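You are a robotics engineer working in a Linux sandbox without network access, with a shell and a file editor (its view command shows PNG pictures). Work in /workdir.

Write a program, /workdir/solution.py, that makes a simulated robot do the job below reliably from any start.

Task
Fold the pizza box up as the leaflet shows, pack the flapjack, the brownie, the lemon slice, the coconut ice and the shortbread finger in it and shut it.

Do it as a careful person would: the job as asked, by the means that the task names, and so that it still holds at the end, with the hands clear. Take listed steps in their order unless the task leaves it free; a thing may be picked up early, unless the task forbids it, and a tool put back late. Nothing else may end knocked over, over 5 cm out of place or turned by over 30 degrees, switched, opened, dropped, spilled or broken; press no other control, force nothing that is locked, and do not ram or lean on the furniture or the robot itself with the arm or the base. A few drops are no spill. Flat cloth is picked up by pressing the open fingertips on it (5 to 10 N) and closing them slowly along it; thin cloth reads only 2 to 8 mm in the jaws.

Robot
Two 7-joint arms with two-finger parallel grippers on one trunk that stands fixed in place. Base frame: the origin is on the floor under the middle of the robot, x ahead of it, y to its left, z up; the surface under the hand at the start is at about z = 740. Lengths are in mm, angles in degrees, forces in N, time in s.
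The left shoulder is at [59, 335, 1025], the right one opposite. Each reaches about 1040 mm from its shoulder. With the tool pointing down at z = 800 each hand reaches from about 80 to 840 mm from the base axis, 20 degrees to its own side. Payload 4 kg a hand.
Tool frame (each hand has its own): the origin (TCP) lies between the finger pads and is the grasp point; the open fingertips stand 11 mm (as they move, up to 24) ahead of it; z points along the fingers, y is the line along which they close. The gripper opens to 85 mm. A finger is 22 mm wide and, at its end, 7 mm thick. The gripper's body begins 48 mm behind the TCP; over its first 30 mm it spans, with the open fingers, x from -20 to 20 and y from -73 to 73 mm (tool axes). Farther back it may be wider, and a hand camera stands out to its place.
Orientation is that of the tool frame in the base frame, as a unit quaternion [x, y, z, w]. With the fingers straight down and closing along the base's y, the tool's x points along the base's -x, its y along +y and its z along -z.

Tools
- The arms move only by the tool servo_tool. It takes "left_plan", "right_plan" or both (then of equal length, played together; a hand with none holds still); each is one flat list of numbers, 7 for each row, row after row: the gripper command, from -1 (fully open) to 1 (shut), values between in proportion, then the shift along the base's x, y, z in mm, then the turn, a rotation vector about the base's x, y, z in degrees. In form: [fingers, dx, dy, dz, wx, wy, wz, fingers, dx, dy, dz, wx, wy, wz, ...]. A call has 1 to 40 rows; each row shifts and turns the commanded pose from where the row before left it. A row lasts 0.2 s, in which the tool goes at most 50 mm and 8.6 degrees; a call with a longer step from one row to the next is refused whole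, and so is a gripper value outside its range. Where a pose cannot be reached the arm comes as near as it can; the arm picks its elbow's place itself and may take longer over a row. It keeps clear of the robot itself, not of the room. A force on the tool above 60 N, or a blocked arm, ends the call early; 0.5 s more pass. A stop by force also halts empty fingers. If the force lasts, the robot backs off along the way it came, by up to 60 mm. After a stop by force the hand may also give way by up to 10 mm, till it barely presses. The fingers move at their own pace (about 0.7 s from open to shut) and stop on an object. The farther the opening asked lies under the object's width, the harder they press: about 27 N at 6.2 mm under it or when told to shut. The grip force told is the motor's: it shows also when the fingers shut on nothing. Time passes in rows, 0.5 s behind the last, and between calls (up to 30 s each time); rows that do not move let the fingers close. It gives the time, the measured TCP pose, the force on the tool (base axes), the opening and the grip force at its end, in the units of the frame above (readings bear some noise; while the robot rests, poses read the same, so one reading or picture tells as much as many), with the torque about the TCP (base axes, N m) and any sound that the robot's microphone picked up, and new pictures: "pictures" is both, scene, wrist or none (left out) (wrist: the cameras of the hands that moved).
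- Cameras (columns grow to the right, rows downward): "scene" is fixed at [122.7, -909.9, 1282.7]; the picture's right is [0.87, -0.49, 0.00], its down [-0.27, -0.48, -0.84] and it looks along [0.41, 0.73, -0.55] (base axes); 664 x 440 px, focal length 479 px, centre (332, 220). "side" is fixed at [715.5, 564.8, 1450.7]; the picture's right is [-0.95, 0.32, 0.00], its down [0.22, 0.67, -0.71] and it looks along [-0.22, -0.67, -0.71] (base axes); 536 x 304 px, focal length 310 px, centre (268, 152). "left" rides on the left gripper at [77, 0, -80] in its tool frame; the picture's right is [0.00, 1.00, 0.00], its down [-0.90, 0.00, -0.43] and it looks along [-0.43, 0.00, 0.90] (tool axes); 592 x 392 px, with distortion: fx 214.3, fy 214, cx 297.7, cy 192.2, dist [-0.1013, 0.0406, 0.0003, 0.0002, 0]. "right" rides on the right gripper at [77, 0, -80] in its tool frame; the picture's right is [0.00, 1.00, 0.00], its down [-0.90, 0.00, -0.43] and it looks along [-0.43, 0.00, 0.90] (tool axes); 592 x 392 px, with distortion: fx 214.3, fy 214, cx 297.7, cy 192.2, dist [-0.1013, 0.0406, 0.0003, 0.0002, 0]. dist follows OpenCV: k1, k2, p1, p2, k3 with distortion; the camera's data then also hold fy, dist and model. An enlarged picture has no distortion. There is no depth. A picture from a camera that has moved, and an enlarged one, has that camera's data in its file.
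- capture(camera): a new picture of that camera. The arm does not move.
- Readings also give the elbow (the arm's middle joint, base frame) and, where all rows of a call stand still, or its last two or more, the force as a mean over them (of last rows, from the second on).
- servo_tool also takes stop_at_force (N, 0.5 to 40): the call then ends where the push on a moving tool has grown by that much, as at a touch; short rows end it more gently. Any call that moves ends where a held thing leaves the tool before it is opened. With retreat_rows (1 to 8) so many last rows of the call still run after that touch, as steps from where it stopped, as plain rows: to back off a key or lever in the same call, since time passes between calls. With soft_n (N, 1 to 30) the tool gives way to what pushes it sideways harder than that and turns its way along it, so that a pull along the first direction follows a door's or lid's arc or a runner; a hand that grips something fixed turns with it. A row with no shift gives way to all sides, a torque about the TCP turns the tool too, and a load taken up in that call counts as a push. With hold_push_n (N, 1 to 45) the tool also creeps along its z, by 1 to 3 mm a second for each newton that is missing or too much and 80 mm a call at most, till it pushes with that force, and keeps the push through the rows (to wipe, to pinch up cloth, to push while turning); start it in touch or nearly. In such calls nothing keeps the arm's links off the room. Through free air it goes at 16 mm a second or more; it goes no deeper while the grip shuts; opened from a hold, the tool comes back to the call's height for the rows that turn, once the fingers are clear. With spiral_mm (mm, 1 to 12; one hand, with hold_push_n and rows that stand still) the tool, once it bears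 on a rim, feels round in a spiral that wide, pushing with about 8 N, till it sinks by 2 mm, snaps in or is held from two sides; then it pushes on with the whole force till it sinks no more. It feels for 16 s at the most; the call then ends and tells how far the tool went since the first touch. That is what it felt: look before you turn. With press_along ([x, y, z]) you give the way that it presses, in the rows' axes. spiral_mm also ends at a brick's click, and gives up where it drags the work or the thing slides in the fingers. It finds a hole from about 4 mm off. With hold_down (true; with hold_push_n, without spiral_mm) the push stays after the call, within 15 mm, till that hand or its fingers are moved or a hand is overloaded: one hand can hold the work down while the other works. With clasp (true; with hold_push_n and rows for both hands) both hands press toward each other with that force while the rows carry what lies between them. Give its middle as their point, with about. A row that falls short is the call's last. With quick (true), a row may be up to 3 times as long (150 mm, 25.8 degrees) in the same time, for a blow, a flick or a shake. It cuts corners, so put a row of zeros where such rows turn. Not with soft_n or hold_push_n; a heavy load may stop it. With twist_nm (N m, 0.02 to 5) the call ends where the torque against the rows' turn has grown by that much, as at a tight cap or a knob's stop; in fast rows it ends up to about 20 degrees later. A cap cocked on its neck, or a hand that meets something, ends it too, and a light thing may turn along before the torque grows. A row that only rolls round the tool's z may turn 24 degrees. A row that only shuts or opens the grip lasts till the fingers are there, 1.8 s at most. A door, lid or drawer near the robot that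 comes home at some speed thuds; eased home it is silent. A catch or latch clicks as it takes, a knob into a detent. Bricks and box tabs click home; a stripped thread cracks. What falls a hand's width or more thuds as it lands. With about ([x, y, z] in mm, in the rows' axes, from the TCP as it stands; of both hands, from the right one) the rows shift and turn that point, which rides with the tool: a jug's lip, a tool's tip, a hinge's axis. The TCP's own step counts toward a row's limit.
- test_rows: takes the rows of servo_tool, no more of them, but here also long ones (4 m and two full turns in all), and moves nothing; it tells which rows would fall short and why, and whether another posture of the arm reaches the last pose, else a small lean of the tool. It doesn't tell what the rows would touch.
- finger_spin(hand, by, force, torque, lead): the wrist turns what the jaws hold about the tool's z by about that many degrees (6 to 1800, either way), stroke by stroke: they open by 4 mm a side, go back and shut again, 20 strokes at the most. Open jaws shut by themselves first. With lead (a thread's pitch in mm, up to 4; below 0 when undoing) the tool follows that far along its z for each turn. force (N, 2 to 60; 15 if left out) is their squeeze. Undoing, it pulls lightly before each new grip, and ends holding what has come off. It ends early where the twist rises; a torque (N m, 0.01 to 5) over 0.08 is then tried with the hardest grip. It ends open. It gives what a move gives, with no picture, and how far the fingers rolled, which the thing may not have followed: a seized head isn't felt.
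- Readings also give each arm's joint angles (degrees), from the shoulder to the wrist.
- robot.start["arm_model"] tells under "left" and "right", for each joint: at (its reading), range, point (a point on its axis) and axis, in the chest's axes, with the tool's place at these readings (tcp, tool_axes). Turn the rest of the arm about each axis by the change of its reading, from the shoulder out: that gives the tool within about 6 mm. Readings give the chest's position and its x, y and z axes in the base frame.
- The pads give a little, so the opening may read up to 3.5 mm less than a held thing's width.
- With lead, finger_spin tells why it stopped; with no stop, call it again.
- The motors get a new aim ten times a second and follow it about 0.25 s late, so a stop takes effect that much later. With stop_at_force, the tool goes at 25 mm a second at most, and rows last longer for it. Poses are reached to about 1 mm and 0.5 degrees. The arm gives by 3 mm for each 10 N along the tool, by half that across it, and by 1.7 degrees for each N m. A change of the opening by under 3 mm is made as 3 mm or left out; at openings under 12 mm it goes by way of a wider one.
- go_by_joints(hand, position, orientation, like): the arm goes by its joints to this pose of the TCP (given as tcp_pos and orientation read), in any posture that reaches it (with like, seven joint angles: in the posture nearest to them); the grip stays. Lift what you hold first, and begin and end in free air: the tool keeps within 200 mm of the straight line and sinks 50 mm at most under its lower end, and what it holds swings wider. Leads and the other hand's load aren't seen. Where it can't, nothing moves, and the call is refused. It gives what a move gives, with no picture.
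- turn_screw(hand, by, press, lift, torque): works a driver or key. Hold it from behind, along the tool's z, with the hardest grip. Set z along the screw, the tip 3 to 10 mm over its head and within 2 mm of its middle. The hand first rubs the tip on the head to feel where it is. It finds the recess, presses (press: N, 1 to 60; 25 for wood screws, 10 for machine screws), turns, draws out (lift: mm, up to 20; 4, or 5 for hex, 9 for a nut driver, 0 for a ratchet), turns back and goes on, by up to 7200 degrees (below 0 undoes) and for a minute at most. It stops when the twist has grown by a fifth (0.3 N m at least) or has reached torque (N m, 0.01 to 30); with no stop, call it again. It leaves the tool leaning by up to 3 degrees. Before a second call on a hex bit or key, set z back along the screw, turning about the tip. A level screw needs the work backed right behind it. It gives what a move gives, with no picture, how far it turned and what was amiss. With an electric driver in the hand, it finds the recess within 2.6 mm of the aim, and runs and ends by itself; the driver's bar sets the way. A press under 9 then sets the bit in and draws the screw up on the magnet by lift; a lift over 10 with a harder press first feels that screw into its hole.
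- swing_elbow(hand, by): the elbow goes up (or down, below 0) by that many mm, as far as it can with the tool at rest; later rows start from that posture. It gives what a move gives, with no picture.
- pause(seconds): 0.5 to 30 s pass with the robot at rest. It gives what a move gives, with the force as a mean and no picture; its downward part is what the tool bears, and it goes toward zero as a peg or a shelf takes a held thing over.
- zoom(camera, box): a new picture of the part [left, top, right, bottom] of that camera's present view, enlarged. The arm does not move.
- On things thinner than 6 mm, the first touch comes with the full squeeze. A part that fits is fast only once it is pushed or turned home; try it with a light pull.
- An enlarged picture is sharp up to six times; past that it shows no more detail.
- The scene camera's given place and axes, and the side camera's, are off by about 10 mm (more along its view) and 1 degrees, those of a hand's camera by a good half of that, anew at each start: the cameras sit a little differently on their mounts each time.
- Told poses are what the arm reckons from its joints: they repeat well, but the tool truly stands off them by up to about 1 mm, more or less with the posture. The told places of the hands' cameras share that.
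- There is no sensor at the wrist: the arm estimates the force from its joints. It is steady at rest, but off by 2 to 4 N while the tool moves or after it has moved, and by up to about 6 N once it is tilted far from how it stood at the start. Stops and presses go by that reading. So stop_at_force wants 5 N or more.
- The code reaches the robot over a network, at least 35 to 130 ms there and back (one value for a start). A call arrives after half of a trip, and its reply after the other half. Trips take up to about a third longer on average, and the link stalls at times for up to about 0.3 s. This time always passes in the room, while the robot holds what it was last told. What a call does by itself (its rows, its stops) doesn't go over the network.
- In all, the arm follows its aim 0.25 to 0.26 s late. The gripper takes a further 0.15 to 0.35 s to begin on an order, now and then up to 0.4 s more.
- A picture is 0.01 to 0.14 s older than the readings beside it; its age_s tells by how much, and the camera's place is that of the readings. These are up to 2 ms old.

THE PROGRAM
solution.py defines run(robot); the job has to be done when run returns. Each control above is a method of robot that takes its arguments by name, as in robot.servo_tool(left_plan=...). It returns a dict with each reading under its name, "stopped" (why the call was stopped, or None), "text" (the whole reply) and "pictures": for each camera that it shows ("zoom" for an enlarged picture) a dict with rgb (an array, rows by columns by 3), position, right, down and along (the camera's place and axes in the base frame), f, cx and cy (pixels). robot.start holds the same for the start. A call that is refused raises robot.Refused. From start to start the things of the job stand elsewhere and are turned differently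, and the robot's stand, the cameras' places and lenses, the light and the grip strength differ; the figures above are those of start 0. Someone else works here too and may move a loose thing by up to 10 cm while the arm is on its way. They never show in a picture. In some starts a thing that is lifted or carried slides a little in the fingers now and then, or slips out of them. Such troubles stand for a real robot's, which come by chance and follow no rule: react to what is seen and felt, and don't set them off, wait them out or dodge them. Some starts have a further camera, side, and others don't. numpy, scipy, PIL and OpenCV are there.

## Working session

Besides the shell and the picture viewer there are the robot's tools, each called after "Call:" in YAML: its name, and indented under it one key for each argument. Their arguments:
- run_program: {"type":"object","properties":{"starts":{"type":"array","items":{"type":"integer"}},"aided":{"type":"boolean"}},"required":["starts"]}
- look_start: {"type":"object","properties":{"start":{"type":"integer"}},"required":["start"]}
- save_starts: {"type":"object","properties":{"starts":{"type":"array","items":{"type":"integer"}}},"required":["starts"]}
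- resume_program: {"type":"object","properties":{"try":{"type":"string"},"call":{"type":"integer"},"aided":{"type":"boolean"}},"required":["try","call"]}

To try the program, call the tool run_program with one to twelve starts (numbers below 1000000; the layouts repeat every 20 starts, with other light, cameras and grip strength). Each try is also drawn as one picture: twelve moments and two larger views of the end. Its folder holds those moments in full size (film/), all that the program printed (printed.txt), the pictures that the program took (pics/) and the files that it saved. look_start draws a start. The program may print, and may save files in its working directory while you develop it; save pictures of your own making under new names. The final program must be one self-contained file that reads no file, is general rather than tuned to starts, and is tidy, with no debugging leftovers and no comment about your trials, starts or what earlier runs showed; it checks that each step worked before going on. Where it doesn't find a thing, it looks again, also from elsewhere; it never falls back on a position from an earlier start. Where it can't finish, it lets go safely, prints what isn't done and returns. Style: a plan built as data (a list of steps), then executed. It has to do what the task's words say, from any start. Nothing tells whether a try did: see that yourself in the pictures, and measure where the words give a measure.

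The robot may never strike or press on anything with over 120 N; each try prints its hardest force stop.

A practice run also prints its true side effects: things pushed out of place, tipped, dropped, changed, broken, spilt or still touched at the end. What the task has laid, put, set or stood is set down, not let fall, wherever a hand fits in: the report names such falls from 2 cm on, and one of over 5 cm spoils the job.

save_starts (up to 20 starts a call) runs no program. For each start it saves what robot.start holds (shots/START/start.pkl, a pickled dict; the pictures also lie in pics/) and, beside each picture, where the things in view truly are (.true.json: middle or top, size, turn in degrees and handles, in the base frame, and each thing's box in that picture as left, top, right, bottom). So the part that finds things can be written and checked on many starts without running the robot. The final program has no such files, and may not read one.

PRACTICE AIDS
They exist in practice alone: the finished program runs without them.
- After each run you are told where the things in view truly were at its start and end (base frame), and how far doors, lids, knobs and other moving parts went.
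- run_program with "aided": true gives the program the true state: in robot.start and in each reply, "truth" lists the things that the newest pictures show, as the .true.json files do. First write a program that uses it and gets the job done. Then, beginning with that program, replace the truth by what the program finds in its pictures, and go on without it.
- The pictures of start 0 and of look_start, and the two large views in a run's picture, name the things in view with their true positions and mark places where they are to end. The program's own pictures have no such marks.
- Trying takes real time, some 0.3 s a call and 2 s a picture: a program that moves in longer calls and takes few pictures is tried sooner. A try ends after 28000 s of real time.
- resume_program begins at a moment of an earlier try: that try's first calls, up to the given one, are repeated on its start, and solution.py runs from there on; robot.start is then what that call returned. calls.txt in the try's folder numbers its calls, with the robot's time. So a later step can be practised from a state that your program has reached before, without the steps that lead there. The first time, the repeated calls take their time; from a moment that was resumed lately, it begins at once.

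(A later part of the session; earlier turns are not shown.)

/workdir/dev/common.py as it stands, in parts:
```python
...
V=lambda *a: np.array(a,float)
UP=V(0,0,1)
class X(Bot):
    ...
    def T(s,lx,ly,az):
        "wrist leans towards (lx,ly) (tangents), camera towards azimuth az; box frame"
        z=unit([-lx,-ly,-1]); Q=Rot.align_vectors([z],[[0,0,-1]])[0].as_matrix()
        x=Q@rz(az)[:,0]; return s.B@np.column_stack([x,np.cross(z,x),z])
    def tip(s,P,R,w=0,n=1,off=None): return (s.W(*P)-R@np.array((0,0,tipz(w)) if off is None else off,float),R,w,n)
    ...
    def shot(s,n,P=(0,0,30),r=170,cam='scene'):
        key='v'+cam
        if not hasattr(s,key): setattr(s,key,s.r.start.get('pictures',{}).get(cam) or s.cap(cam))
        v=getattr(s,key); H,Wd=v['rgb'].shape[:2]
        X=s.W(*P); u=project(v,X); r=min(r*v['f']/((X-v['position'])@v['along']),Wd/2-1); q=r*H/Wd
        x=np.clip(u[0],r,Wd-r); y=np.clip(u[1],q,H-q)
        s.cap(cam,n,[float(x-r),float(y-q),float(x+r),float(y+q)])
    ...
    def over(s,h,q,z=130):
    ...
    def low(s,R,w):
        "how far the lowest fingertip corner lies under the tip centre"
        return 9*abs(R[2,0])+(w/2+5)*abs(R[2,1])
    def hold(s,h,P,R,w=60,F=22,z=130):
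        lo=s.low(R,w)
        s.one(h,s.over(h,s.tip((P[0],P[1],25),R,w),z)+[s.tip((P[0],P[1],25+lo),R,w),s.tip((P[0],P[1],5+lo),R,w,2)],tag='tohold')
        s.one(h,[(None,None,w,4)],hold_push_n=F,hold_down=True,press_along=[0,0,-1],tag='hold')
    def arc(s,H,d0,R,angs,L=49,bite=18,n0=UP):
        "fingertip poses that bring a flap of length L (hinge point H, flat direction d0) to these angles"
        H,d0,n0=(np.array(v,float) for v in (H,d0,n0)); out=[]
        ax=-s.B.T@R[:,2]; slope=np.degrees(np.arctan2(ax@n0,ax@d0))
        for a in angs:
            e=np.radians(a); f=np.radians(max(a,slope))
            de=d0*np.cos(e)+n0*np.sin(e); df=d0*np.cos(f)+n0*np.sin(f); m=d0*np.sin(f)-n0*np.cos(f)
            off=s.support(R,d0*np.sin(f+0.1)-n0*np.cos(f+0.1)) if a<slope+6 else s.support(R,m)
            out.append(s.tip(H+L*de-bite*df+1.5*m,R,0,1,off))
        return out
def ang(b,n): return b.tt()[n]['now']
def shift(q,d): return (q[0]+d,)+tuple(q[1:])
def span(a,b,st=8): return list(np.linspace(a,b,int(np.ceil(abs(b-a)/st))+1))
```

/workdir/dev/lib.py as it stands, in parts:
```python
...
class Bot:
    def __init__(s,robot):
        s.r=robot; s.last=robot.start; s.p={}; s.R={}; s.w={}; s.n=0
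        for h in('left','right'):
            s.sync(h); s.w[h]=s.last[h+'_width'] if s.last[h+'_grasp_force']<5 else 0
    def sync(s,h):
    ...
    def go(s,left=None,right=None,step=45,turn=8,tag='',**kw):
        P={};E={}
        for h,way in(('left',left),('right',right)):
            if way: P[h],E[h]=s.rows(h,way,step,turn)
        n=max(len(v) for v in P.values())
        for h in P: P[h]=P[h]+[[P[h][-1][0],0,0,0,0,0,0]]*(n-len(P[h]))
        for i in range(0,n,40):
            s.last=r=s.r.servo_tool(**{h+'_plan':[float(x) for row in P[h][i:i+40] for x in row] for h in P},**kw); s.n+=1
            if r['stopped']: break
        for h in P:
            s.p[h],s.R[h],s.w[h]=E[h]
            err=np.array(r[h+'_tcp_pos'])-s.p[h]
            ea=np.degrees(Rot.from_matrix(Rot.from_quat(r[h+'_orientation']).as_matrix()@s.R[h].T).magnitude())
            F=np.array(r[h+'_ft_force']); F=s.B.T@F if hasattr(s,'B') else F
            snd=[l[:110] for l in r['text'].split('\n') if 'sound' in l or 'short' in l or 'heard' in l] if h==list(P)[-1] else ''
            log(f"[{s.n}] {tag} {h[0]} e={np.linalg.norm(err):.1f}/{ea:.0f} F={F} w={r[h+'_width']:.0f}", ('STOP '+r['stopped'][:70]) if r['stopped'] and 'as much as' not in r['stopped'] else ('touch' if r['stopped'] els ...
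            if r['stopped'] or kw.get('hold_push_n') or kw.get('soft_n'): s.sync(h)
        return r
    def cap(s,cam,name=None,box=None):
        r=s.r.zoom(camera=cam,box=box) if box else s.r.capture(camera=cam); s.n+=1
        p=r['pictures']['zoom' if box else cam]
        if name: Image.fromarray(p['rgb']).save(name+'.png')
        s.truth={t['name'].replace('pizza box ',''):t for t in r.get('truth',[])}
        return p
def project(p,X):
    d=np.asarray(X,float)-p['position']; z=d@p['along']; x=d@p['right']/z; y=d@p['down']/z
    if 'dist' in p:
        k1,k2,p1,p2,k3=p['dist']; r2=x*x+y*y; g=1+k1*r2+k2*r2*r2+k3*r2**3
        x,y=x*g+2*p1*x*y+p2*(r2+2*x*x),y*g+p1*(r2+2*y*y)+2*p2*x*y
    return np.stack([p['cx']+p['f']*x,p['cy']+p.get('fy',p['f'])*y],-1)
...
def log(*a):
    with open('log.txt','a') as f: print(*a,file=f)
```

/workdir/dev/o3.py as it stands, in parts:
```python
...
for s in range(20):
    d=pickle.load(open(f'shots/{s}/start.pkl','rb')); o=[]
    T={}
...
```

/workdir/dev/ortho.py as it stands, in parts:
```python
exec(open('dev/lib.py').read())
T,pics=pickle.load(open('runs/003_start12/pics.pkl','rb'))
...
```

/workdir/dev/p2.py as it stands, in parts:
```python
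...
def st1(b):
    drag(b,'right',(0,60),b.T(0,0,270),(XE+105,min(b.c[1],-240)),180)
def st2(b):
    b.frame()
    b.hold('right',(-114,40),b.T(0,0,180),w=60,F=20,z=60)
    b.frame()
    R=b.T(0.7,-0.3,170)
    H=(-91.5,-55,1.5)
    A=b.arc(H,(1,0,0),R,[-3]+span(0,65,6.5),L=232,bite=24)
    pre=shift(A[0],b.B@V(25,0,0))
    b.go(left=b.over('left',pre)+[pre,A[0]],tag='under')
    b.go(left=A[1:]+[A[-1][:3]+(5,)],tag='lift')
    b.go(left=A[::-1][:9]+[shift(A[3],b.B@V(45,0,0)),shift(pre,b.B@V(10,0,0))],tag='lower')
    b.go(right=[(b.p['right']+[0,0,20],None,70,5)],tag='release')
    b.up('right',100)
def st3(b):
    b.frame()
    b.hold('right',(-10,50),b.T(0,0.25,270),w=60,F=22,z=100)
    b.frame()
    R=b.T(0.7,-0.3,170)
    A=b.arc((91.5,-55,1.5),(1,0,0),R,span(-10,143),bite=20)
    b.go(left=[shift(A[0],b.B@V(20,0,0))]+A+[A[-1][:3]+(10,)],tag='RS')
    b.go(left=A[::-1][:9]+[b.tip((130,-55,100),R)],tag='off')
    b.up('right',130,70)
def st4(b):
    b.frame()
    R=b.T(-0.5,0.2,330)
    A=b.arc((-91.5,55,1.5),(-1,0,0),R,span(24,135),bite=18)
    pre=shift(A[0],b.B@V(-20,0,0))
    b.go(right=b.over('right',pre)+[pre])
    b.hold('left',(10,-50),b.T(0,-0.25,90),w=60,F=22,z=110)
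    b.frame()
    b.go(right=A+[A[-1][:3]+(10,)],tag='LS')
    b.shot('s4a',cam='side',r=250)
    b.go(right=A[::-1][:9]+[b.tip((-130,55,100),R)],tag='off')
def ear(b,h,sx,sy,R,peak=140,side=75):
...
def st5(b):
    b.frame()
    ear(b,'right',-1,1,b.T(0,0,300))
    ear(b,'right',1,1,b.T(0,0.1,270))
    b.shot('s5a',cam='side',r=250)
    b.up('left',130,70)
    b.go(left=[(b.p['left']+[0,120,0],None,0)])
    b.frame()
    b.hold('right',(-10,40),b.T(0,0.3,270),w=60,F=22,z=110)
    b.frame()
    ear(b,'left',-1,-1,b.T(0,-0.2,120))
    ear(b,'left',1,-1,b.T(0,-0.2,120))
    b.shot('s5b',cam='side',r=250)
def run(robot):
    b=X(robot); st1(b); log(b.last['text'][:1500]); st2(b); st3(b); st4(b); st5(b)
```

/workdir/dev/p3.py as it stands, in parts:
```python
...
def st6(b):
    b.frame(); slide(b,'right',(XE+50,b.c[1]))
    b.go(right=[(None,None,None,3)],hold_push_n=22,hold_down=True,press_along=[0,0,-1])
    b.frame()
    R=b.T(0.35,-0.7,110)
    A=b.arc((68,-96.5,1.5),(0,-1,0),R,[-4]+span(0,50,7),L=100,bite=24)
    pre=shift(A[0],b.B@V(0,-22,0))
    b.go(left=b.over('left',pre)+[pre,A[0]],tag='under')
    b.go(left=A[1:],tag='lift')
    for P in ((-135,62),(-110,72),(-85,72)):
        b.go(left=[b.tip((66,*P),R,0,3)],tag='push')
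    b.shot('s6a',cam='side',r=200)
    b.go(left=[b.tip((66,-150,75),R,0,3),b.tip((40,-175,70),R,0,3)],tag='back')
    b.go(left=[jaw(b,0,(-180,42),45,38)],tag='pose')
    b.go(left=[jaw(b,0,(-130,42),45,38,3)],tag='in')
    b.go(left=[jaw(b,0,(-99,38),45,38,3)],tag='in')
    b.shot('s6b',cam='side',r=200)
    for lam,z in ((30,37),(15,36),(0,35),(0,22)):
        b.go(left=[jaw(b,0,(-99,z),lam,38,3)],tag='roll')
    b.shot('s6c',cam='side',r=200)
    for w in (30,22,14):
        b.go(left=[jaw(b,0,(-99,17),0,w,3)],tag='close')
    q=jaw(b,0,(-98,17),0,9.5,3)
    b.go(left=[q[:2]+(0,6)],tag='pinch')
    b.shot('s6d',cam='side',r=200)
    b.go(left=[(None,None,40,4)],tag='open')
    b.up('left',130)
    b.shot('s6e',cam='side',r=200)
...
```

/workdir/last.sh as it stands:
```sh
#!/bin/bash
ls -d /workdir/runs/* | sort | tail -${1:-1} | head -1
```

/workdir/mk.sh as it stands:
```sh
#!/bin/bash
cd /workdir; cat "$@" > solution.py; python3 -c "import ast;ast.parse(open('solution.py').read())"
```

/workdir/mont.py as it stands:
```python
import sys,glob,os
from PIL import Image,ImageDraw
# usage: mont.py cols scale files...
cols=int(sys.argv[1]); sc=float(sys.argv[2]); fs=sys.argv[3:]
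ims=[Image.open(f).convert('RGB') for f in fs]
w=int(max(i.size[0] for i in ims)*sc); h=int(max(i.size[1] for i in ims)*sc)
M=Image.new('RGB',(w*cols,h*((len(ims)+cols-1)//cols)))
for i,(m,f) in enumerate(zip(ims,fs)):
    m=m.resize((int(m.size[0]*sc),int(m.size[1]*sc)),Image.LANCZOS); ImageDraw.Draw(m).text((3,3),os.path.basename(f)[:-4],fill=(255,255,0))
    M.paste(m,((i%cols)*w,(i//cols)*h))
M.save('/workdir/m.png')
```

View /workdir/m.png

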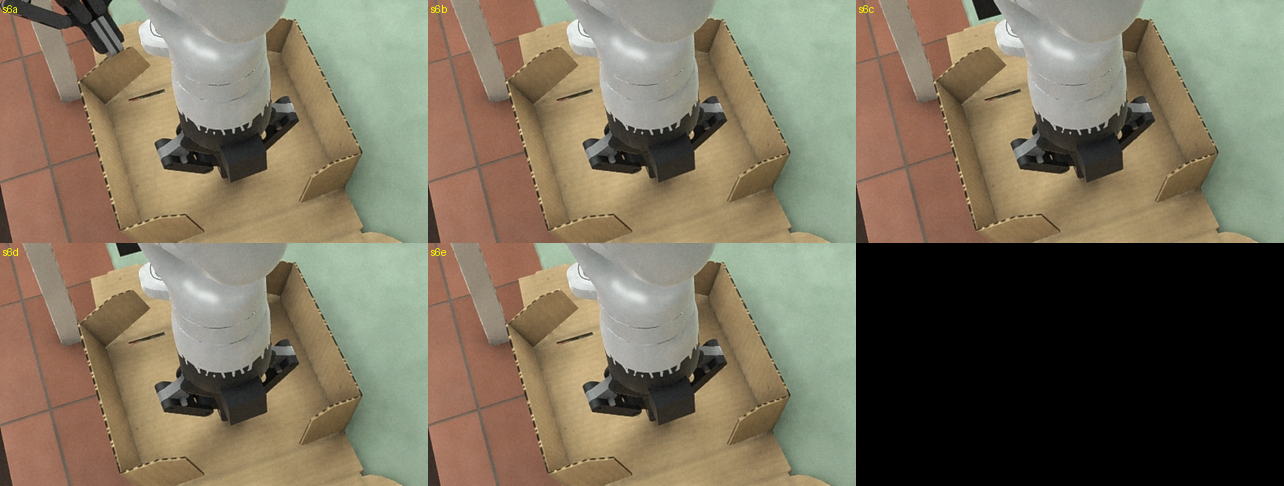

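```bash
cd /workdir; cat dev/ortho.py; cat > dev/o4.py <<'E'
exec(open('dev/lib.py').read())
import sys
out=[]
for s in map(int,sys.argv[1:]):
    d=pickle.load(open(f'shots/{s}/start.pkl','rb'))
    X,Y=np.meshgrid(np.arange(850,150,-2.),np.arange(450,-800,-2.),indexing='ij'); P=np.dstack([X,Y,0*X+740])
    ims=[]
    for c in('left','right'):
        p=d['pictures'][c]; u=project(p,P).astype(np.float32); 
        ims.append(cv2.remap(p['rgb'],u[...,0],u[...,1],cv2.INTER_LINEAR))
    im=np.where((Y>0)[...,None],ims[0],ims[1]).copy()
    for x in range(200,900,100): cv2.line(im,(0,(850-x)//2),(625,(850-x)//2),(255,255,0),1); cv2.putText(im,str(x),(0,(850-x)//2),0,0.4,(255,255,0))
    out.append(im)
Image.fromarray(np.vstack([np.hstack(out[i:i+2]) for i in range(0,len(out),2)])).save('m.png')
E
python3 dev/o4.py 12 18 0 4
```

```text
exec(open('dev/lib.py').read())
T,pics=pickle.load(open('runs/003_start12/pics.pkl','rb'))
c=np.array(T['centre']); B=rz(T['yaw']); S=3
xs=np.arange(-160,160,1/S); ys=np.arange(-220,390,1/S)
Y,X=np.meshgrid(ys,xs)
W=np.stack([X,Y,np.zeros_like(X)],-1)@B.T+[c[0],c[1],743]
out=np.zeros(X.shape+(3,),np.uint8); best=np.full(X.shape,1e9)
for i,p in enumerate(pics):
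    if i%4>1: continue
    uv=project(p,W).astype(np.float32)
    im=cv2.remap(p['rgb'],uv[...,0]-.5,uv[...,1]-.5,cv2.INTER_CUBIC)
    h,w=p['rgb'].shape[:2]
    ok=(uv[...,0]>0)&(uv[...,0]<w)&(uv[...,1]>0)&(uv[...,1]<h)
    d=np.linalg.norm(W-p['position'],axis=-1)+(0 if i%4 else 500)
    m=ok&(d<best); out[m]=im[m]; best[m]=d[m]
for x in range(-150,151,50):
    cv2.line(out,(0,(x+160)*S),(15,(x+160)*S),(255,0,0),1); cv2.putText(out,str(x),(16,(x+160)*S),0,.4,(255,0,0))
for y in range(-200,390,50):
    cv2.line(out,((y+220)*S,0),((y+220)*S,15),(255,0,0),1); cv2.putText(out,str(y),((y+220)*S,25),0,.4,(255,0,0))
Image.fromarray(out).save('m.png')
```

View /workdir/m.png

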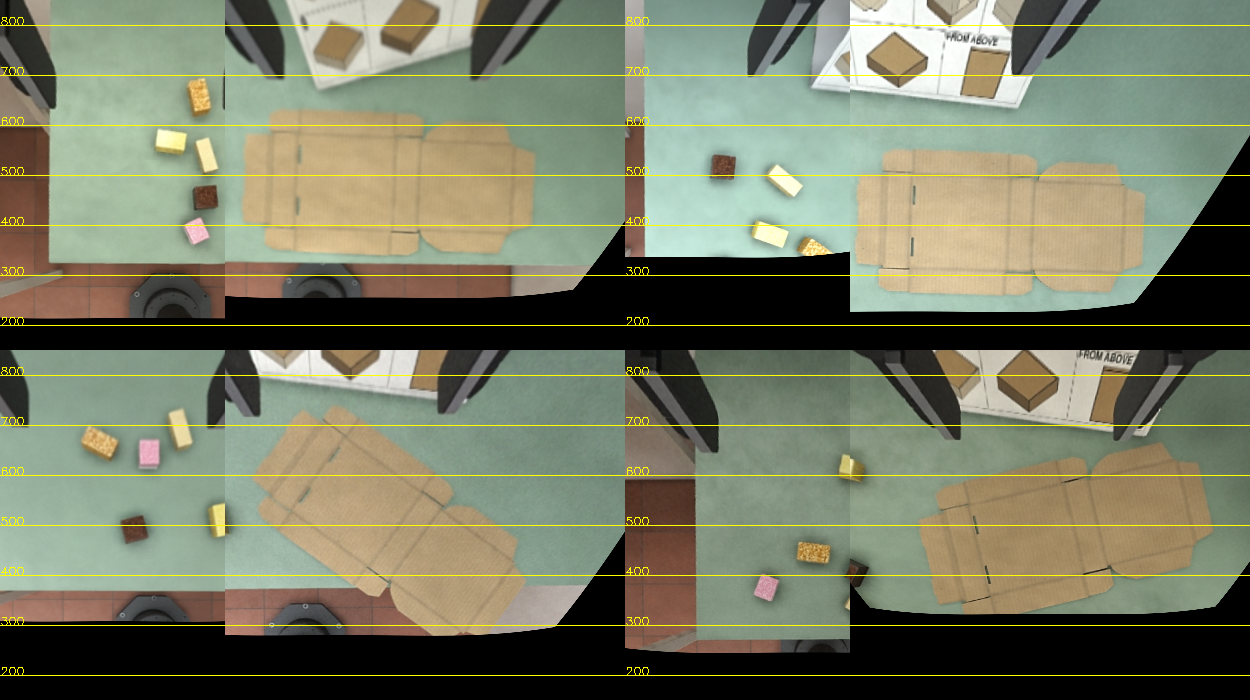

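```bash
cd /workdir; python3 - <<'E'
s=open('dev/lib.py').read()
s=s.replace("s.w[h]=s.last[h+'_width'] if s.last[h+'_grasp_force']<5 else 0","s.w[h]=s.last[h+'_width']-(1.5 if s.last[h+'_ft_force'][2]>12 else 0) if s.last[h+'_width']>12 else 0")
open('dev/lib.py','w').write(s)
s=open('dev/p3.py').read()
a=s.index("    R=b.T(0.35"); e=s.index("    b.shot('s6a'")
s=s[:a]+"""    R=b.T(0.7,-0.7,135)
    pre=b.tip((112,-185,-38),R)
    b.go(left=b.over('left',pre)+[pre,b.tip((82,-175,-38),R)],tag='under')
    b.go(left=[b.tip(P,R,0,2) for P in ((82,-175,-25),(82,-170,0),(82,-160,20),(80,-148,36))],tag='lift')
    for P in ((72,-135,55),(66,-110,74),(60,-85,78)):
        b.go(left=[b.tip(P,R,0,3)],tag='push')
"""+s[e:]
s=s.replace("XE=325","XE=322").replace("XE+50","XE+55")
s=s.replace("b.tip((66,-150,75),R,0,3)","b.tip((60,-150,78),R,0,3)")
s=s.replace("    b.shot('s6b',cam='side',r=200)\n","    b.shot('s6b',(0,-100,30),r=170)\n").replace("cam='side',r=200","P=(0,-100,30),r=170")
open('dev/p3.py','w').write(s)
E
./mk.sh dev/lib.py dev/common.py dev/p3.py
```

```text
(no output)
```

Call:
resume_program:
  try: "015_start12"
  call: 39
  aided: true

```text
start 12: the program ran to its end; ended at 146 s after 30 calls; force stops 0; side effects: wj box is still touched; picture: runs/017_start12/film.png
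truly, at the start (base frame, mm): pizza box middle [480.0, -235.0, 741.0], turned 178.0 degrees; flapjack middle [657.0, 53.0, 749.0], turned 13.0 degrees; pizza box inside top [480.0, -237.0, 743.0], turned 178.0 degrees; brownie middle [453.0, 40.0, 750.0], turned 95.0 degrees; lemon slice middle [566.0, 110.0, 750.0], turned -98.0 degrees; coconut ice middle [386.0, 58.0, 750.0], turned -154.0 degrees; shortbread finger middle [538.0, 38.0, 748.0], turned -163.0 degrees; pizza box back wall middle [476.0, -356.0, 741.0], turned to -0.0 degrees (shut 90.0, open 0.0); pizza box right side middle [364.0, -232.0, 741.0], turned to 0.0 degrees (shut 90.0, open 0.0); pizza box right back ear middle [361.0, -352.0, 741.0], turned to 0.0 degrees (shut 90.0, open 0.0); pizza box left side middle [595.0, -239.0, 741.0], turned to 0.0 degrees (shut 90.0, open 0.0); pizza box left back ear middle [591.0, -359.0, 741.0], turned to 0.0 degrees (shut 90.0, open 0.0); pizza box lid middle [472.0, -471.0, 741.0], turned to 0.0 degrees (shut 90.0, open 0.0); pizza box front wall middle [483.0, -115.0, 741.0], turned to -0.0 degrees (shut 90.0, open 0.0); pizza box right lid wing middle [366.0, -471.0, 741.0], turned to 0.0 degrees (shut 90.0, open 0.0); pizza box right front ear middle [368.0, -109.0, 741.0], turned to -0.0 degrees (shut 90.0, open 0.0)
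truly, at the end (base frame, mm): pizza box middle [378.0, -240.0, 741.0], turned 180.0 degrees; flapjack middle [657.0, 53.0, 749.0], turned 13.0 degrees; pizza box inside top [378.0, -242.0, 743.0], turned 180.0 degrees; brownie middle [453.0, 40.0, 750.0], turned 95.0 degrees; lemon slice middle [566.0, 110.0, 750.0], turned -98.0 degrees; coconut ice middle [386.0, 58.0, 750.0], turned -154.0 degrees; shortbread finger middle [538.0, 38.0, 748.0], turned -163.0 degrees; pizza box back wall middle [377.0, -361.0, 744.0], turned to 5.0 degrees (shut 90.0, open 0.0); pizza box left back ear middle [455.0, -342.0, 774.0], turned to 72.1 degrees (shut 90.0, open 0.0); pizza box right back ear middle [302.0, -339.0, 773.0], turned to 76.8 degrees (shut 90.0, open 0.0); pizza box left side middle [479.0, -241.0, 764.0], turned to 65.9 degrees (shut 90.0, open 0.0); pizza box right side middle [278.0, -240.0, 764.0], turned to 69.7 degrees (shut 90.0, open 0.0); pizza box left front ear middle [454.0, -140.0, 775.0], turned to 75.4 degrees (shut 90.0, open 0.0); pizza box right front ear middle [305.0, -139.0, 774.0], turned to 74.8 degrees (shut 90.0, open 0.0); pizza box front wall middle [379.0, -119.0, 742.0], turned to 0.0 degrees (shut 90.0, open 0.0); pizza box wall top middle [379.0, -92.0, 742.0], turned to -0.0 degrees (shut 90.0, open 0.0)
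truly, parts that move: pizza box back wall turns from 90 (shut) to 0 (open) degrees: -0 at the start, -0 to 5 on the way, 5 at the end; pizza box right side turns from 90 (shut) to 0 (open) degrees: 0 at the start, 0 to 69.7 on the way, 69.7 at the end; pizza box right back ear turns from 90 (shut) to 0 (open) degrees: 0 at the start, 0 to 76.9 on the way, 76.8 at the end; pizza box left side turns from 90 (shut) to 0 (open) degrees: 0 at the start, 0 to 65.9 on the way, 65.9 at the end; pizza box left back ear turns from 90 (shut) to 0 (open) degrees: 0 at the start, 0 to 72.3 on the way, 72.1 at the end; pizza box lid turns from 90 (shut) to 0 (open) degrees: 0 at the start, 0 to 0 on the way, 0 at the end; pizza box front wall turns from 90 (shut) to 0 (open) degrees: -0 at the start, -0 to 0.3 on the way, 0 at the end; pizza box right lid wing turns from 90 (shut) to 0 (open) degrees: 0 at the start, 0 to 0 on the way, 0 at the end
```

```bash
cd /workdir; d=$(./last.sh); cat $d/log.txt | cut -c1-300; python3 mont.py 3 0.65 $d/s6?.png
```

```text
[1]  r e=0.6/0 F=[-0.7 -0.6 10.4] w=60   box 437,-240,741/178/0 BW=3 LB=72 LS=66 RB=77 RF=75 RS=70
[2] drag r e=35.3/1 F=[-0.6 -0.1  1.1] w=60 STOP stopped in row 3 (right hand): the held thing left the tool; the comma  box 400,-240,742/179/0 BW=5 LB=72 LS=66 RB=77 RF=75 RS=70
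[3] drag r e=3.8/1 F=[-4.1 -0.8  7.7] w=61   box 390,-240,741/179/0 BW=5 LB=72 LF=75 LS=66 RB=77 RF=75 RS=70
[4] drag r e=0.8/0 F=[-4.5 -0.5  8. ] w=61   box 378,-240,741/180/0 BW=5 LB=72 LF=75 LS=66 RB=77 RF=75 RS=70
[5]  r e=0.9/0 F=[-2.2  1.  20.9] w=62   box 378,-240,741/180/0 BW=5 LB=72 LF=75 LS=66 RB=77 RF=75 RS=70
[6] under l e=153.2/1 F=[-0.7 -0.4  3. ] w=0  ['left hand out of reach, approached as far as the arm can: row 7 (row 7: joint 4 at its end (1 is at the should'] box 378,-240,741/180/0 BW=5 LB=72 LF=75 LS=66 RB=77 RF=75 RS=70
[7] lift l e=153.3/1 F=[1.1 0.1 2.8] w=0   box 378,-240,741/180/0 BW=5 LB=72 LF=75 LS=66 RB=77 RF=75 RS=70
[8] push l e=153.2/1 F=[0.1 1.1 2.3] w=0   box 378,-240,741/180/0 BW=5 LB=72 LF=75 LS=66 RB=77 RF=75 RS=70
[9] push l e=153.7/1 F=[-0.3  1.4  1.7] w=0   box 378,-240,741/180/0 BW=5 LB=72 LF=75 LS=66 RB=77 RF=75 RS=70
[10] push l e=153.7/1 F=[-1.   0.9  1.2] w=0   box 378,-240,741/180/0 BW=5 LB=72 LF=75 LS=66 RB=77 RF=75 RS=70
[13] back l e=154.1/1 F=[1.  0.3 1.6] w=0   box 378,-240,741/180/0 BW=5 LB=72 LF=75 LS=66 RB=77 RF=75 RS=70
[14] pose l e=154.0/1 F=[1.3 1.1 3.5] w=38   box 378,-240,741/180/0 BW=5 LB=72 LF=75 LS=66 RB=77 RF=75 RS=70
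[15] in l e=154.4/1 F=[-0.4  2.1  0.8] w=38   box 378,-240,741/180/0 BW=5 LB=72 LF=75 LS=66 RB=77 RF=75 RS=70
[16] in l e=154.3/1 F=[0.6 1.5 4.3] w=38   box 378,-240,741/180/0 BW=5 LB=72 LF=75 LS=66 RB=77 RF=75 RS=70
[18] roll l e=154.5/1 F=[0.6 2.  0.7] w=38   box 378,-240,741/180/0 BW=5 LB=72 LF=75 LS=66 RB=77 RF=75 RS=70
[19] roll l e=154.2/1 F=[1.6 0.4 1.5] w=38   box 378,-240,741/180/0 BW=5 LB=72 LF=75 LS=66 RB=77 RF=75 RS=70
[20] roll l e=154.3/1 F=[0.4 1.  1.3] w=38   box 378,-240,741/180/0 BW=5 LB=72 LF=75 LS=66 RB=77 RF=75 RS=70
[21] roll l e=154.3/1 F=[-1.3  0.5  0.4] w=38   box 378,-240,741/180/0 BW=5 LB=72 LF=75 LS=66 RB=77 RF=75 RS=70
[23] close l e=154.5/1 F=[-1.4  0.1  0.6] w=30   box 378,-240,741/180/0 BW=5 LB=72 LF=75 LS=66 RB=77 RF=75 RS=70
[24] close l e=154.5/1 F=[-1.7  1.5  1.3] w=22   box 378,-240,741/180/0 BW=5 LB=72 LF=75 LS=66 RB=77 RF=75 RS=70
[25] close l e=154.2/1 F=[-2.   1.6  1.4] w=14   box 378,-240,741/180/0 BW=5 LB=72 LF=75 LS=66 RB=77 RF=75 RS=70
[26] pinch l e=154.6/1 F=[-2.6  2.   1.3] w=0   box 378,-240,741/180/0 BW=5 LB=72 LF=75 LS=66 RB=77 RF=75 RS=70
[28] open l e=154.7/1 F=[-2.6  1.7  1.1] w=40   box 378,-240,741/180/0 BW=5 LB=72 LF=75 LS=66 RB=77 RF=75 RS=70
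[29] up l e=153.5/1 F=[-0.   0.7 -1.4] w=40   box 378,-240,741/180/0 BW=5 LB=72 LF=75 LS=66 RB=77 RF=75 RS=70
```

View /workdir/m.png

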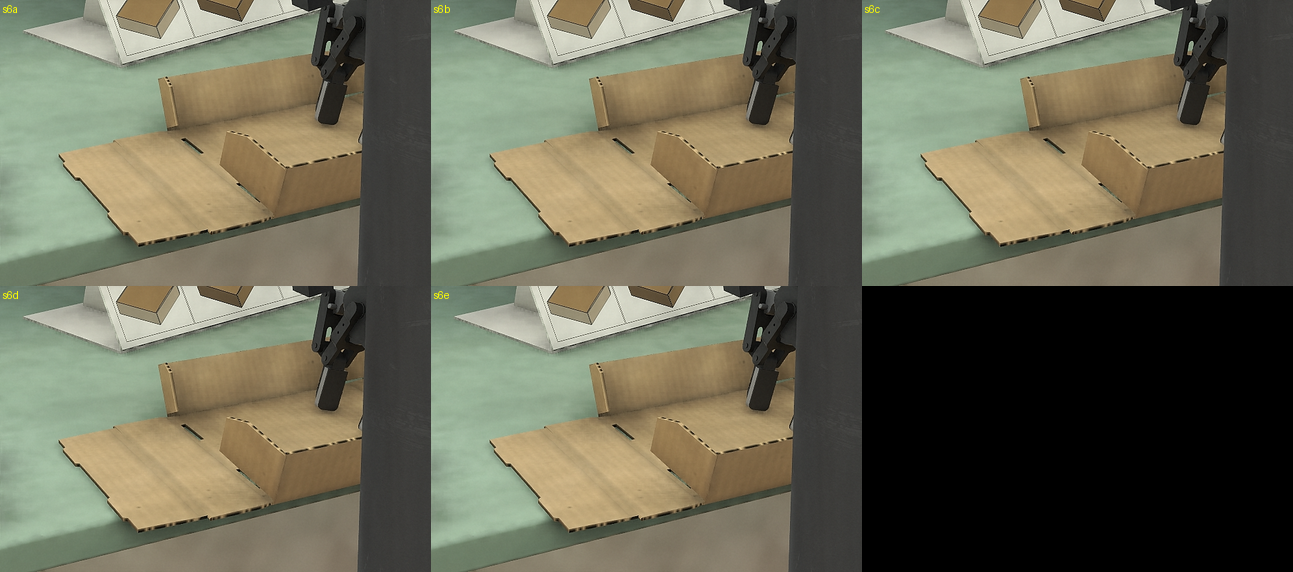

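```bash
cd /workdir
python3 - <<'E'
s=open('dev/lib.py').read()
s=s.replace("        return r\n    def cap","        if any(np.linalg.norm(np.array(r[h+'_tcp_pos'])-E[h][0])>25 for h in P) and not (r['stopped'] and ('held thing' in r['stopped'] or kw.get('stop_at_force'))): log(r['text'][:600]); raise SystemError('short')\n        return r\n    def cap")
open('dev/lib.py','w').write(s)
s=open('dev/p3.py').read()
a=s.index("    R=b.T(0.7,-0.7"); e=s.index("    b.shot('s6a'")
s=s[:a]+"""    R=b.T(0,-0.6,180)
    A=b.arc((78,-96.5,1.5),(0,-1,0),R,[-4]+span(0,56,7),L=101,bite=20)
    pre=shift(A[0],b.B@V(0,-20,0))
    b.go(left=b.over('left',pre)+[pre,A[0]],tag='under')
    b.go(left=A[1:],tag='lift')
    for P in ((72,-130,66),(66,-110,74),(60,-85,78)):
        b.go(left=[b.tip(P,R,0,3)],tag='push')
"""+s[e:]
open('dev/p3.py','w').write(s)
E
./mk.sh dev/lib.py dev/common.py dev/p3.py
```

```text
(no output)
```

Call:
resume_program:
  try: "015_start12"
  call: 39
  aided: true

```text
start 12: the program ran to its end; ended at 148 s after 30 calls; force stops 0; side effects: wj box is still touched; picture: runs/018_start12/film.png
truly, at the start (base frame, mm): pizza box middle [480.0, -235.0, 741.0], turned 178.0 degrees; flapjack middle [657.0, 53.0, 749.0], turned 13.0 degrees; pizza box inside top [480.0, -237.0, 743.0], turned 178.0 degrees; brownie middle [453.0, 40.0, 750.0], turned 95.0 degrees; lemon slice middle [566.0, 110.0, 750.0], turned -98.0 degrees; coconut ice middle [386.0, 58.0, 750.0], turned -154.0 degrees; shortbread finger middle [538.0, 38.0, 748.0], turned -163.0 degrees; pizza box back wall middle [476.0, -356.0, 741.0], turned to -0.0 degrees (shut 90.0, open 0.0); pizza box right side middle [364.0, -232.0, 741.0], turned to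 0.0 degrees (shut 90.0, open 0.0); pizza box right back ear middle [361.0, -352.0, 741.0], turned to 0.0 degrees (shut 90.0, open 0.0); pizza box left side middle [595.0, -239.0, 741.0], turned to 0.0 degrees (shut 90.0, open 0.0); pizza box left back ear middle [591.0, -359.0, 741.0], turned to 0.0 degrees (shut 90.0, open 0.0); pizza box lid middle [472.0, -471.0, 741.0], turned to 0.0 degrees (shut 90.0, open 0.0); pizza box front wall middle [483.0, -115.0, 741.0], turned to -0.0 degrees (shut 90.0, open 0.0); pizza box right lid wing middle [366.0, -471.0, 741.0], turned to 0.0 degrees (shut 90.0, open 0.0); pizza box right front ear middle [368.0, -109.0, 741.0], turned to -0.0 degrees (shut 90.0, open 0.0)
truly, at the end (base frame, mm): pizza box middle [380.0, -241.0, 741.0], turned 180.0 degrees; flapjack middle [657.0, 53.0, 749.0], turned 13.0 degrees; pizza box inside top [380.0, -242.0, 743.0], turned 180.0 degrees; brownie middle [453.0, 40.0, 750.0], turned 95.0 degrees; lemon slice middle [566.0, 110.0, 750.0], turned -98.0 degrees; coconut ice middle [386.0, 58.0, 750.0], turned -154.0 degrees; shortbread finger middle [538.0, 38.0, 748.0], turned -163.0 degrees; pizza box back wall middle [379.0, -361.0, 744.0], turned to 5.1 degrees (shut 90.0, open 0.0); pizza box wall top middle [380.0, -143.0, 787.0], turned to 143.4 degrees (shut 90.0, open 0.0); pizza box right back ear middle [296.0, -340.0, 776.0], turned to 76.8 degrees (shut 90.0, open 0.0); pizza box left back ear middle [464.0, -343.0, 776.0], turned to 72.1 degrees (shut 90.0, open 0.0); pizza box front wall middle [380.0, -143.0, 766.0], turned to 86.1 degrees (shut 90.0, open 0.0); pizza box inner wall middle [380.0, -159.0, 765.0], turned to 4.8 degrees (shut 90.0, open 0.0); pizza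 box right side middle [274.0, -240.0, 761.0], turned to 55.2 degrees (shut 90.0, open 0.0); pizza box left side middle [485.0, -241.0, 761.0], turned to 53.9 degrees (shut 90.0, open 0.0); pizza box left front ear middle [478.0, -176.0, 766.0], turned to 161.7 degrees (shut 90.0, open 0.0)
truly, parts that move: pizza box back wall turns from 90 (shut) to 0 (open) degrees: -0 at the start, -0 to 5.1 on the way, 5.1 at the end; pizza box right side turns from 90 (shut) to 0 (open) degrees: 0 at the start, 0 to 69.7 on the way, 55.2 at the end; pizza box right back ear turns from 90 (shut) to 0 (open) degrees: 0 at the start, 0 to 76.9 on the way, 76.8 at the end; pizza box left side turns from 90 (shut) to 0 (open) degrees: 0 at the start, 0 to 65.9 on the way, 53.9 at the end; pizza box left back ear turns from 90 (shut) to 0 (open) degrees: 0 at the start, 0 to 72.3 on the way, 72.1 at the end; pizza box lid turns from 90 (shut) to 0 (open) degrees: 0 at the start, 0 to 0 on the way, 0 at the end; pizza box front wall turns from 90 (shut) to 0 (open) degrees: -0 at the start, -0 to 115.9 on the way, 86.1 at the end; pizza box right lid wing turns from 90 (shut) to 0 (open) degrees: 0 at the start, 0 to 0 on the way, 0 at the end
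```

```bash
cd /workdir; d=$(./last.sh); tail -n +5 $d/log.txt | cut -c1-300; python3 mont.py 3 0.65 $d/s6?.png
```

```text
[5]  r e=0.9/0 F=[-1.1  1.5 21.2] w=62   box 380,-241,741/180/0 BW=5 LB=72 LF=75 LS=66 RB=77 RF=75 RS=70
[6] under l e=2.0/0 F=[ 0.1 -3.3 -0.1] w=0   box 380,-241,741/180/0 BW=5 LB=72 LS=66 RB=77 RF=75 RS=70
[7] lift l e=0.9/0 F=[ 1.2 -0.4 -0.3] w=0   box 380,-241,741/180/0 BW=5 FW=53 IW=7 LB=72 LS=66 RB=77 RF=75 RS=70 WT=8
[8] push l e=0.8/0 F=[ 1.4 -1.   1. ] w=0   box 380,-241,741/180/0 BW=5 FW=66 IW=6 LB=72 LS=66 RB=77 RF=79 RS=69 WT=7
[9] push l e=0.5/0 F=[2.4 0.  0.2] w=0   box 380,-241,741/180/0 BW=5 FW=81 IW=5 LB=72 LS=66 RB=77 RF=86 RS=69 WT=6
[10] push l e=1.2/0 F=[ 0.3 -1.3  0.9] w=0   box 380,-241,741/180/0 BW=5 FW=97 IW=6 LB=72 LS=66 RB=77 RF=109 RS=69 WT=8
[13] back l e=0.7/0 F=[1.7 1.3 2.5] w=0   box 380,-241,741/180/0 BW=5 FW=47 IW=1 LB=72 LS=66 RB=77 RF=75 RS=68 WT=1
[14] pose l e=1.2/0 F=[0.2 1.2 0.6] w=38   box 380,-241,741/180/0 BW=5 FW=57 IW=1 LB=72 LS=66 RB=77 RF=75 RS=68 WT=2
[15] in l e=1.0/0 F=[1.6 1.3 2.3] w=38   box 380,-241,741/180/0 BW=5 FW=88 IW=2 LB=72 LF=89 RB=77 RF=89 RS=68 WT=3
[16] in l e=1.9/0 F=[ 1.7 -2.1  5.4] w=38   box 380,-241,741/180/0 BW=5 FW=105 IW=8 LB=72 LF=136 RB=77 RF=140 RS=67 WT=12
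[18] roll l e=4.6/1 F=[ 3.  -1.5  8. ] w=38   box 380,-241,741/180/0 BW=5 FW=109 IW=11 LB=72 LF=146 RB=77 RF=151 RS=64 WT=24
[19] roll l e=5.9/1 F=[ 1.7 -1.6  7.9] w=38   box 380,-241,741/180/0 BW=5 FW=110 IW=11 LB=72 LF=148 LS=60 RB=77 RF=150 WT=49
[20] roll l e=8.2/2 F=[ 0.6 -5.3 10. ] w=38   box 380,-241,741/180/0 BW=5 FW=113 IW=9 LB=72 LF=158 RB=77 RF=158 RS=58 WT=67
[21] roll l e=7.4/2 F=[-0.3 -2.8  8.5] w=39   box 380,-241,741/180/0 BW=5 FW=116 IW=8 LB=72 LF=172 RB=77 RF=172 RS=55 WT=103
[23] close l e=12.2/1 F=[-1.5  6.5  8. ] w=31   box 380,-241,741/180/0 BW=5 FW=114 IW=7 LB=72 LF=171 RB=77 RF=171 RS=54 WT=108
[24] close l e=13.7/1 F=[-0.8  7.4 10.9] w=23   box 380,-241,741/180/0 BW=5 FW=106 IW=5 LB=72 LF=169 RB=77 RF=169 RS=55 WT=121
[25] close l e=13.0/1 F=[ 0.3  2.  14.8] w=19   box 380,-241,741/180/0 BW=5 FW=98 IW=-3 LB=72 LF=166 RB=77 RF=167 RS=55 WT=139
[26] pinch l e=12.3/2 F=[ 1.6 -1.1 15.8] w=16   box 380,-241,741/180/0 BW=5 FW=93 IW=-11 LB=72 LF=164 RB=77 RF=165 RS=55 WT=151
[28] open l e=12.3/2 F=[-0.1  1.9  0.5] w=40   box 380,-241,741/180/0 BW=5 FW=87 IW=5 LB=72 LF=162 RB=77 RF=162 RS=55 WT=143
[29] up l e=1.4/0 F=[-0.8  0.2  0.9] w=40   box 380,-241,741/180/0 BW=5 FW=86 IW=5 LB=72 LF=162 LS=54 RB=77 RS=55 WT=143
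```

View /workdir/m.png

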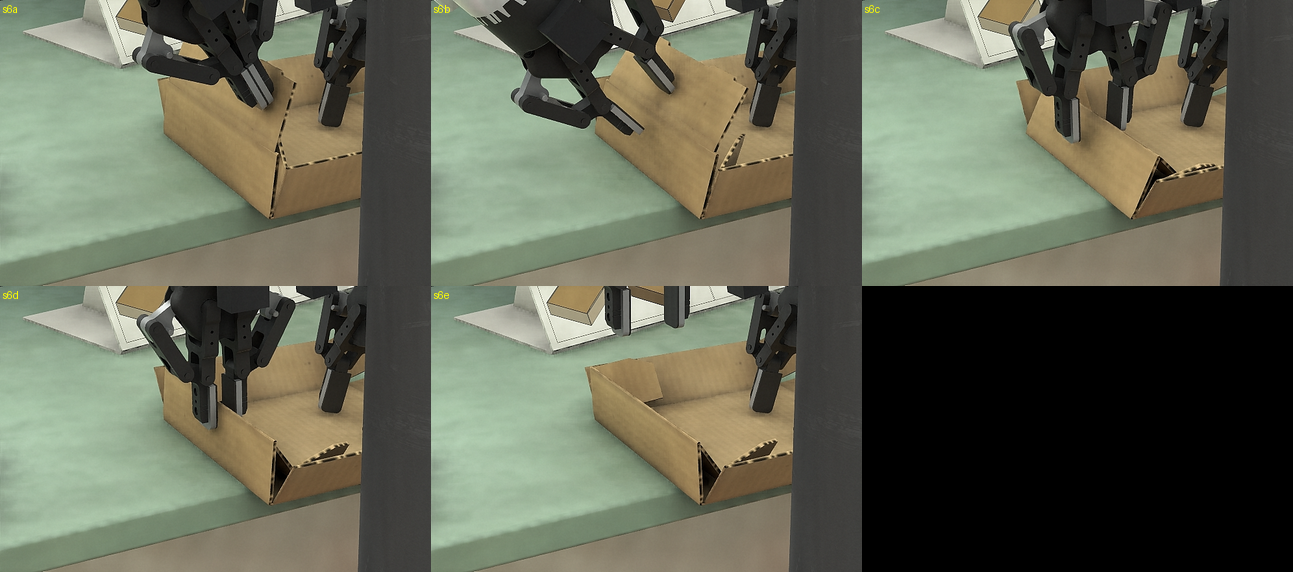

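```bash
cd /workdir
python3 - <<'E'
s=open('dev/common.py').read()
s=s.replace("            out.append(s.tip(H+L*de-bite*df+1.5*m,R,0,1,off))\n","""            q=s.tip(H+L*de-bite*df+1.5*m,R,0,1,off)
            if floor: q[0][2]=max(q[0][2],742+s.low(R,0)-24*R[2,2])
            out.append(q)
""").replace("n0=UP):","n0=UP,floor=False):")
open('dev/common.py','w').write(s)
s=open('dev/p2.py').read()
s=s.replace("XE=325","XE=322").replace("min(b.c[1],-240)","min(b.c[1],-290)")
s=s.replace("b.T(0.7,-0.3,170)","b.T(0.4,-0.3,170)")
s=s.replace("L=232,bite=24","L=232,bite=28")
s=s.replace("b.hold('right',(-10,50),b.T(0,0.25,270),w=60,F=22,z=100)","b.hold('right',(-10,50),b.T(0,0.25,270),w=60,F=32,z=100)")
s=s.replace("span(-10,143),bite=20)","span(-15,160),bite=20)")
s=s.replace("A+[A[-1][:3]+(10,)]","A+[A[-1][:3]+(15,)]")
s=s.replace("span(24,135),bite=18)","span(24,160),bite=18,floor=True)")
s=s.replace("b.hold('left',(10,-50),b.T(0,-0.25,90),w=60,F=22,z=110)","b.hold('left',(0,-50),b.T(0,-0.25,90),w=56,F=32,z=110)")
s=s.replace("    b.shot('s4a',cam='side',r=250)\n","").replace("    b.shot('s5a',cam='side',r=250)\n","").replace("    b.shot('s5b',cam='side',r=250)\n","")
s=s.replace("b.T(0,0,300))","b.T(0,0.3,270))").replace("b.T(0,0.1,270))","b.T(0,0.3,270))").replace("side=75","side=85")
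s=s.replace("A[::-1][:9]+[b.tip((130","A[::-1][:12]+[b.tip((130").replace("A[::-1][:9]+[b.tip((-130","A[::-1][:12]+[b.tip((-130")
s=s[:s.index("def run")]
open('dev/p2.py','w').write(s)
s=open('dev/p3.py').read()
s=s[:s.index("def run")]
open('dev/p3.py','w').write(s)
E
echo 'def run(robot):
    b=X(robot); st1(b); st2(b); st3(b); st4(b); st5(b); st6(b)' > dev/r.py
./mk.sh dev/lib.py dev/common.py dev/p2.py dev/p3.py dev/r.py
```

```text
(no output)
```

Call:
run_program:
  starts: [12]
  aided: true

```text
start 12: the program ran to its end; ended at 150 s after 65 calls; force stops 0; side effects: wj box is still touched; picture: runs/019_start12/film.png
truly, at the start (base frame, mm): pizza box middle [480.0, -235.0, 741.0], turned 178.0 degrees; flapjack middle [657.0, 53.0, 749.0], turned 13.0 degrees; pizza box inside top [480.0, -237.0, 743.0], turned 178.0 degrees; brownie middle [453.0, 40.0, 750.0], turned 95.0 degrees; lemon slice middle [566.0, 110.0, 750.0], turned -98.0 degrees; coconut ice middle [386.0, 58.0, 750.0], turned -154.0 degrees; shortbread finger middle [538.0, 38.0, 748.0], turned -163.0 degrees; pizza box back wall middle [476.0, -356.0, 741.0], turned to -0.0 degrees (shut 90.0, open 0.0); pizza box right side middle [364.0, -232.0, 741.0], turned to 0.0 degrees (shut 90.0, open 0.0); pizza box right back ear middle [361.0, -352.0, 741.0], turned to 0.0 degrees (shut 90.0, open 0.0); pizza box left side middle [595.0, -239.0, 741.0], turned to 0.0 degrees (shut 90.0, open 0.0); pizza box left back ear middle [591.0, -359.0, 741.0], turned to 0.0 degrees (shut 90.0, open 0.0); pizza box lid middle [472.0, -471.0, 741.0], turned to 0.0 degrees (shut 90.0, open 0.0); pizza box front wall middle [483.0, -115.0, 741.0], turned to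 -0.0 degrees (shut 90.0, open 0.0); pizza box right lid wing middle [366.0, -471.0, 741.0], turned to 0.0 degrees (shut 90.0, open 0.0); pizza box right front ear middle [368.0, -109.0, 741.0], turned to -0.0 degrees (shut 90.0, open 0.0)
truly, at the end (base frame, mm): pizza box middle [385.0, -299.0, 741.0], turned 177.0 degrees; flapjack middle [657.0, 53.0, 749.0], turned 13.0 degrees; pizza box inside top [385.0, -301.0, 743.0], turned 177.0 degrees; brownie middle [453.0, 40.0, 750.0], turned 95.0 degrees; lemon slice middle [566.0, 110.0, 750.0], turned -98.0 degrees; coconut ice middle [386.0, 58.0, 750.0], turned -154.0 degrees; shortbread finger middle [538.0, 38.0, 748.0], turned -163.0 degrees; pizza box inner wall middle [391.0, -179.0, 812.0], turned to 5.4 degrees (shut 90.0, open 0.0); pizza box back wall middle [378.0, -419.0, 744.0], turned to 5.2 degrees (shut 90.0, open 0.0); pizza box wall top middle [392.0, -177.0, 785.0], turned to 33.4 degrees (shut 90.0, open 0.0); pizza box left back ear middle [453.0, -403.0, 772.0], turned to 75.1 degrees (shut 90.0, open 0.0); pizza box right back ear middle [306.0, -395.0, 772.0], turned to 75.1 degrees (shut 90.0, open 0.0); pizza box left side middle [483.0, -304.0, 765.0], turned to 73.0 degrees (shut 90.0, open 0.0); pizza box front wall middle [391.0, -189.0, 762.0], turned to 57.1 degrees (shut 90.0, open 0.0); pizza box right side middle [287.0, -294.0, 765.0], turned to 73.7 degrees (shut 90.0, open 0.0); pizza box right front ear middle [320.0, -198.0, 773.0], turned to 82.5 degrees (shut 90.0, open 0.0)
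truly, parts that move: pizza box back wall turns from 90 (shut) to 0 (open) degrees: -0 at the start, -0 to 28.5 on the way, 5.2 at the end; pizza box right side turns from 90 (shut) to 0 (open) degrees: 0 at the start, 0 to 141.8 on the way, 73.7 at the end; pizza box right back ear turns from 90 (shut) to 0 (open) degrees: 0 at the start, -15.7 to 140.4 on the way, 75.1 at the end; pizza box left side turns from 90 (shut) to 0 (open) degrees: 0 at the start, 0 to 145.4 on the way, 73 at the end; pizza box left back ear turns from 90 (shut) to 0 (open) degrees: 0 at the start, -25.4 to 140.1 on the way, 75.1 at the end; pizza box lid turns from 90 (shut) to 0 (open) degrees: 0 at the start, -2.1 to 0 on the way, -2.1 at the end; pizza box front wall turns from 90 (shut) to 0 (open) degrees: -0 at the start, -0 to 104.7 on the way, 57.1 at the end; pizza box right lid wing turns from 90 (shut) to 0 (open) degrees: 0 at the start, 0 to 0 on the way, 0 at the end
```

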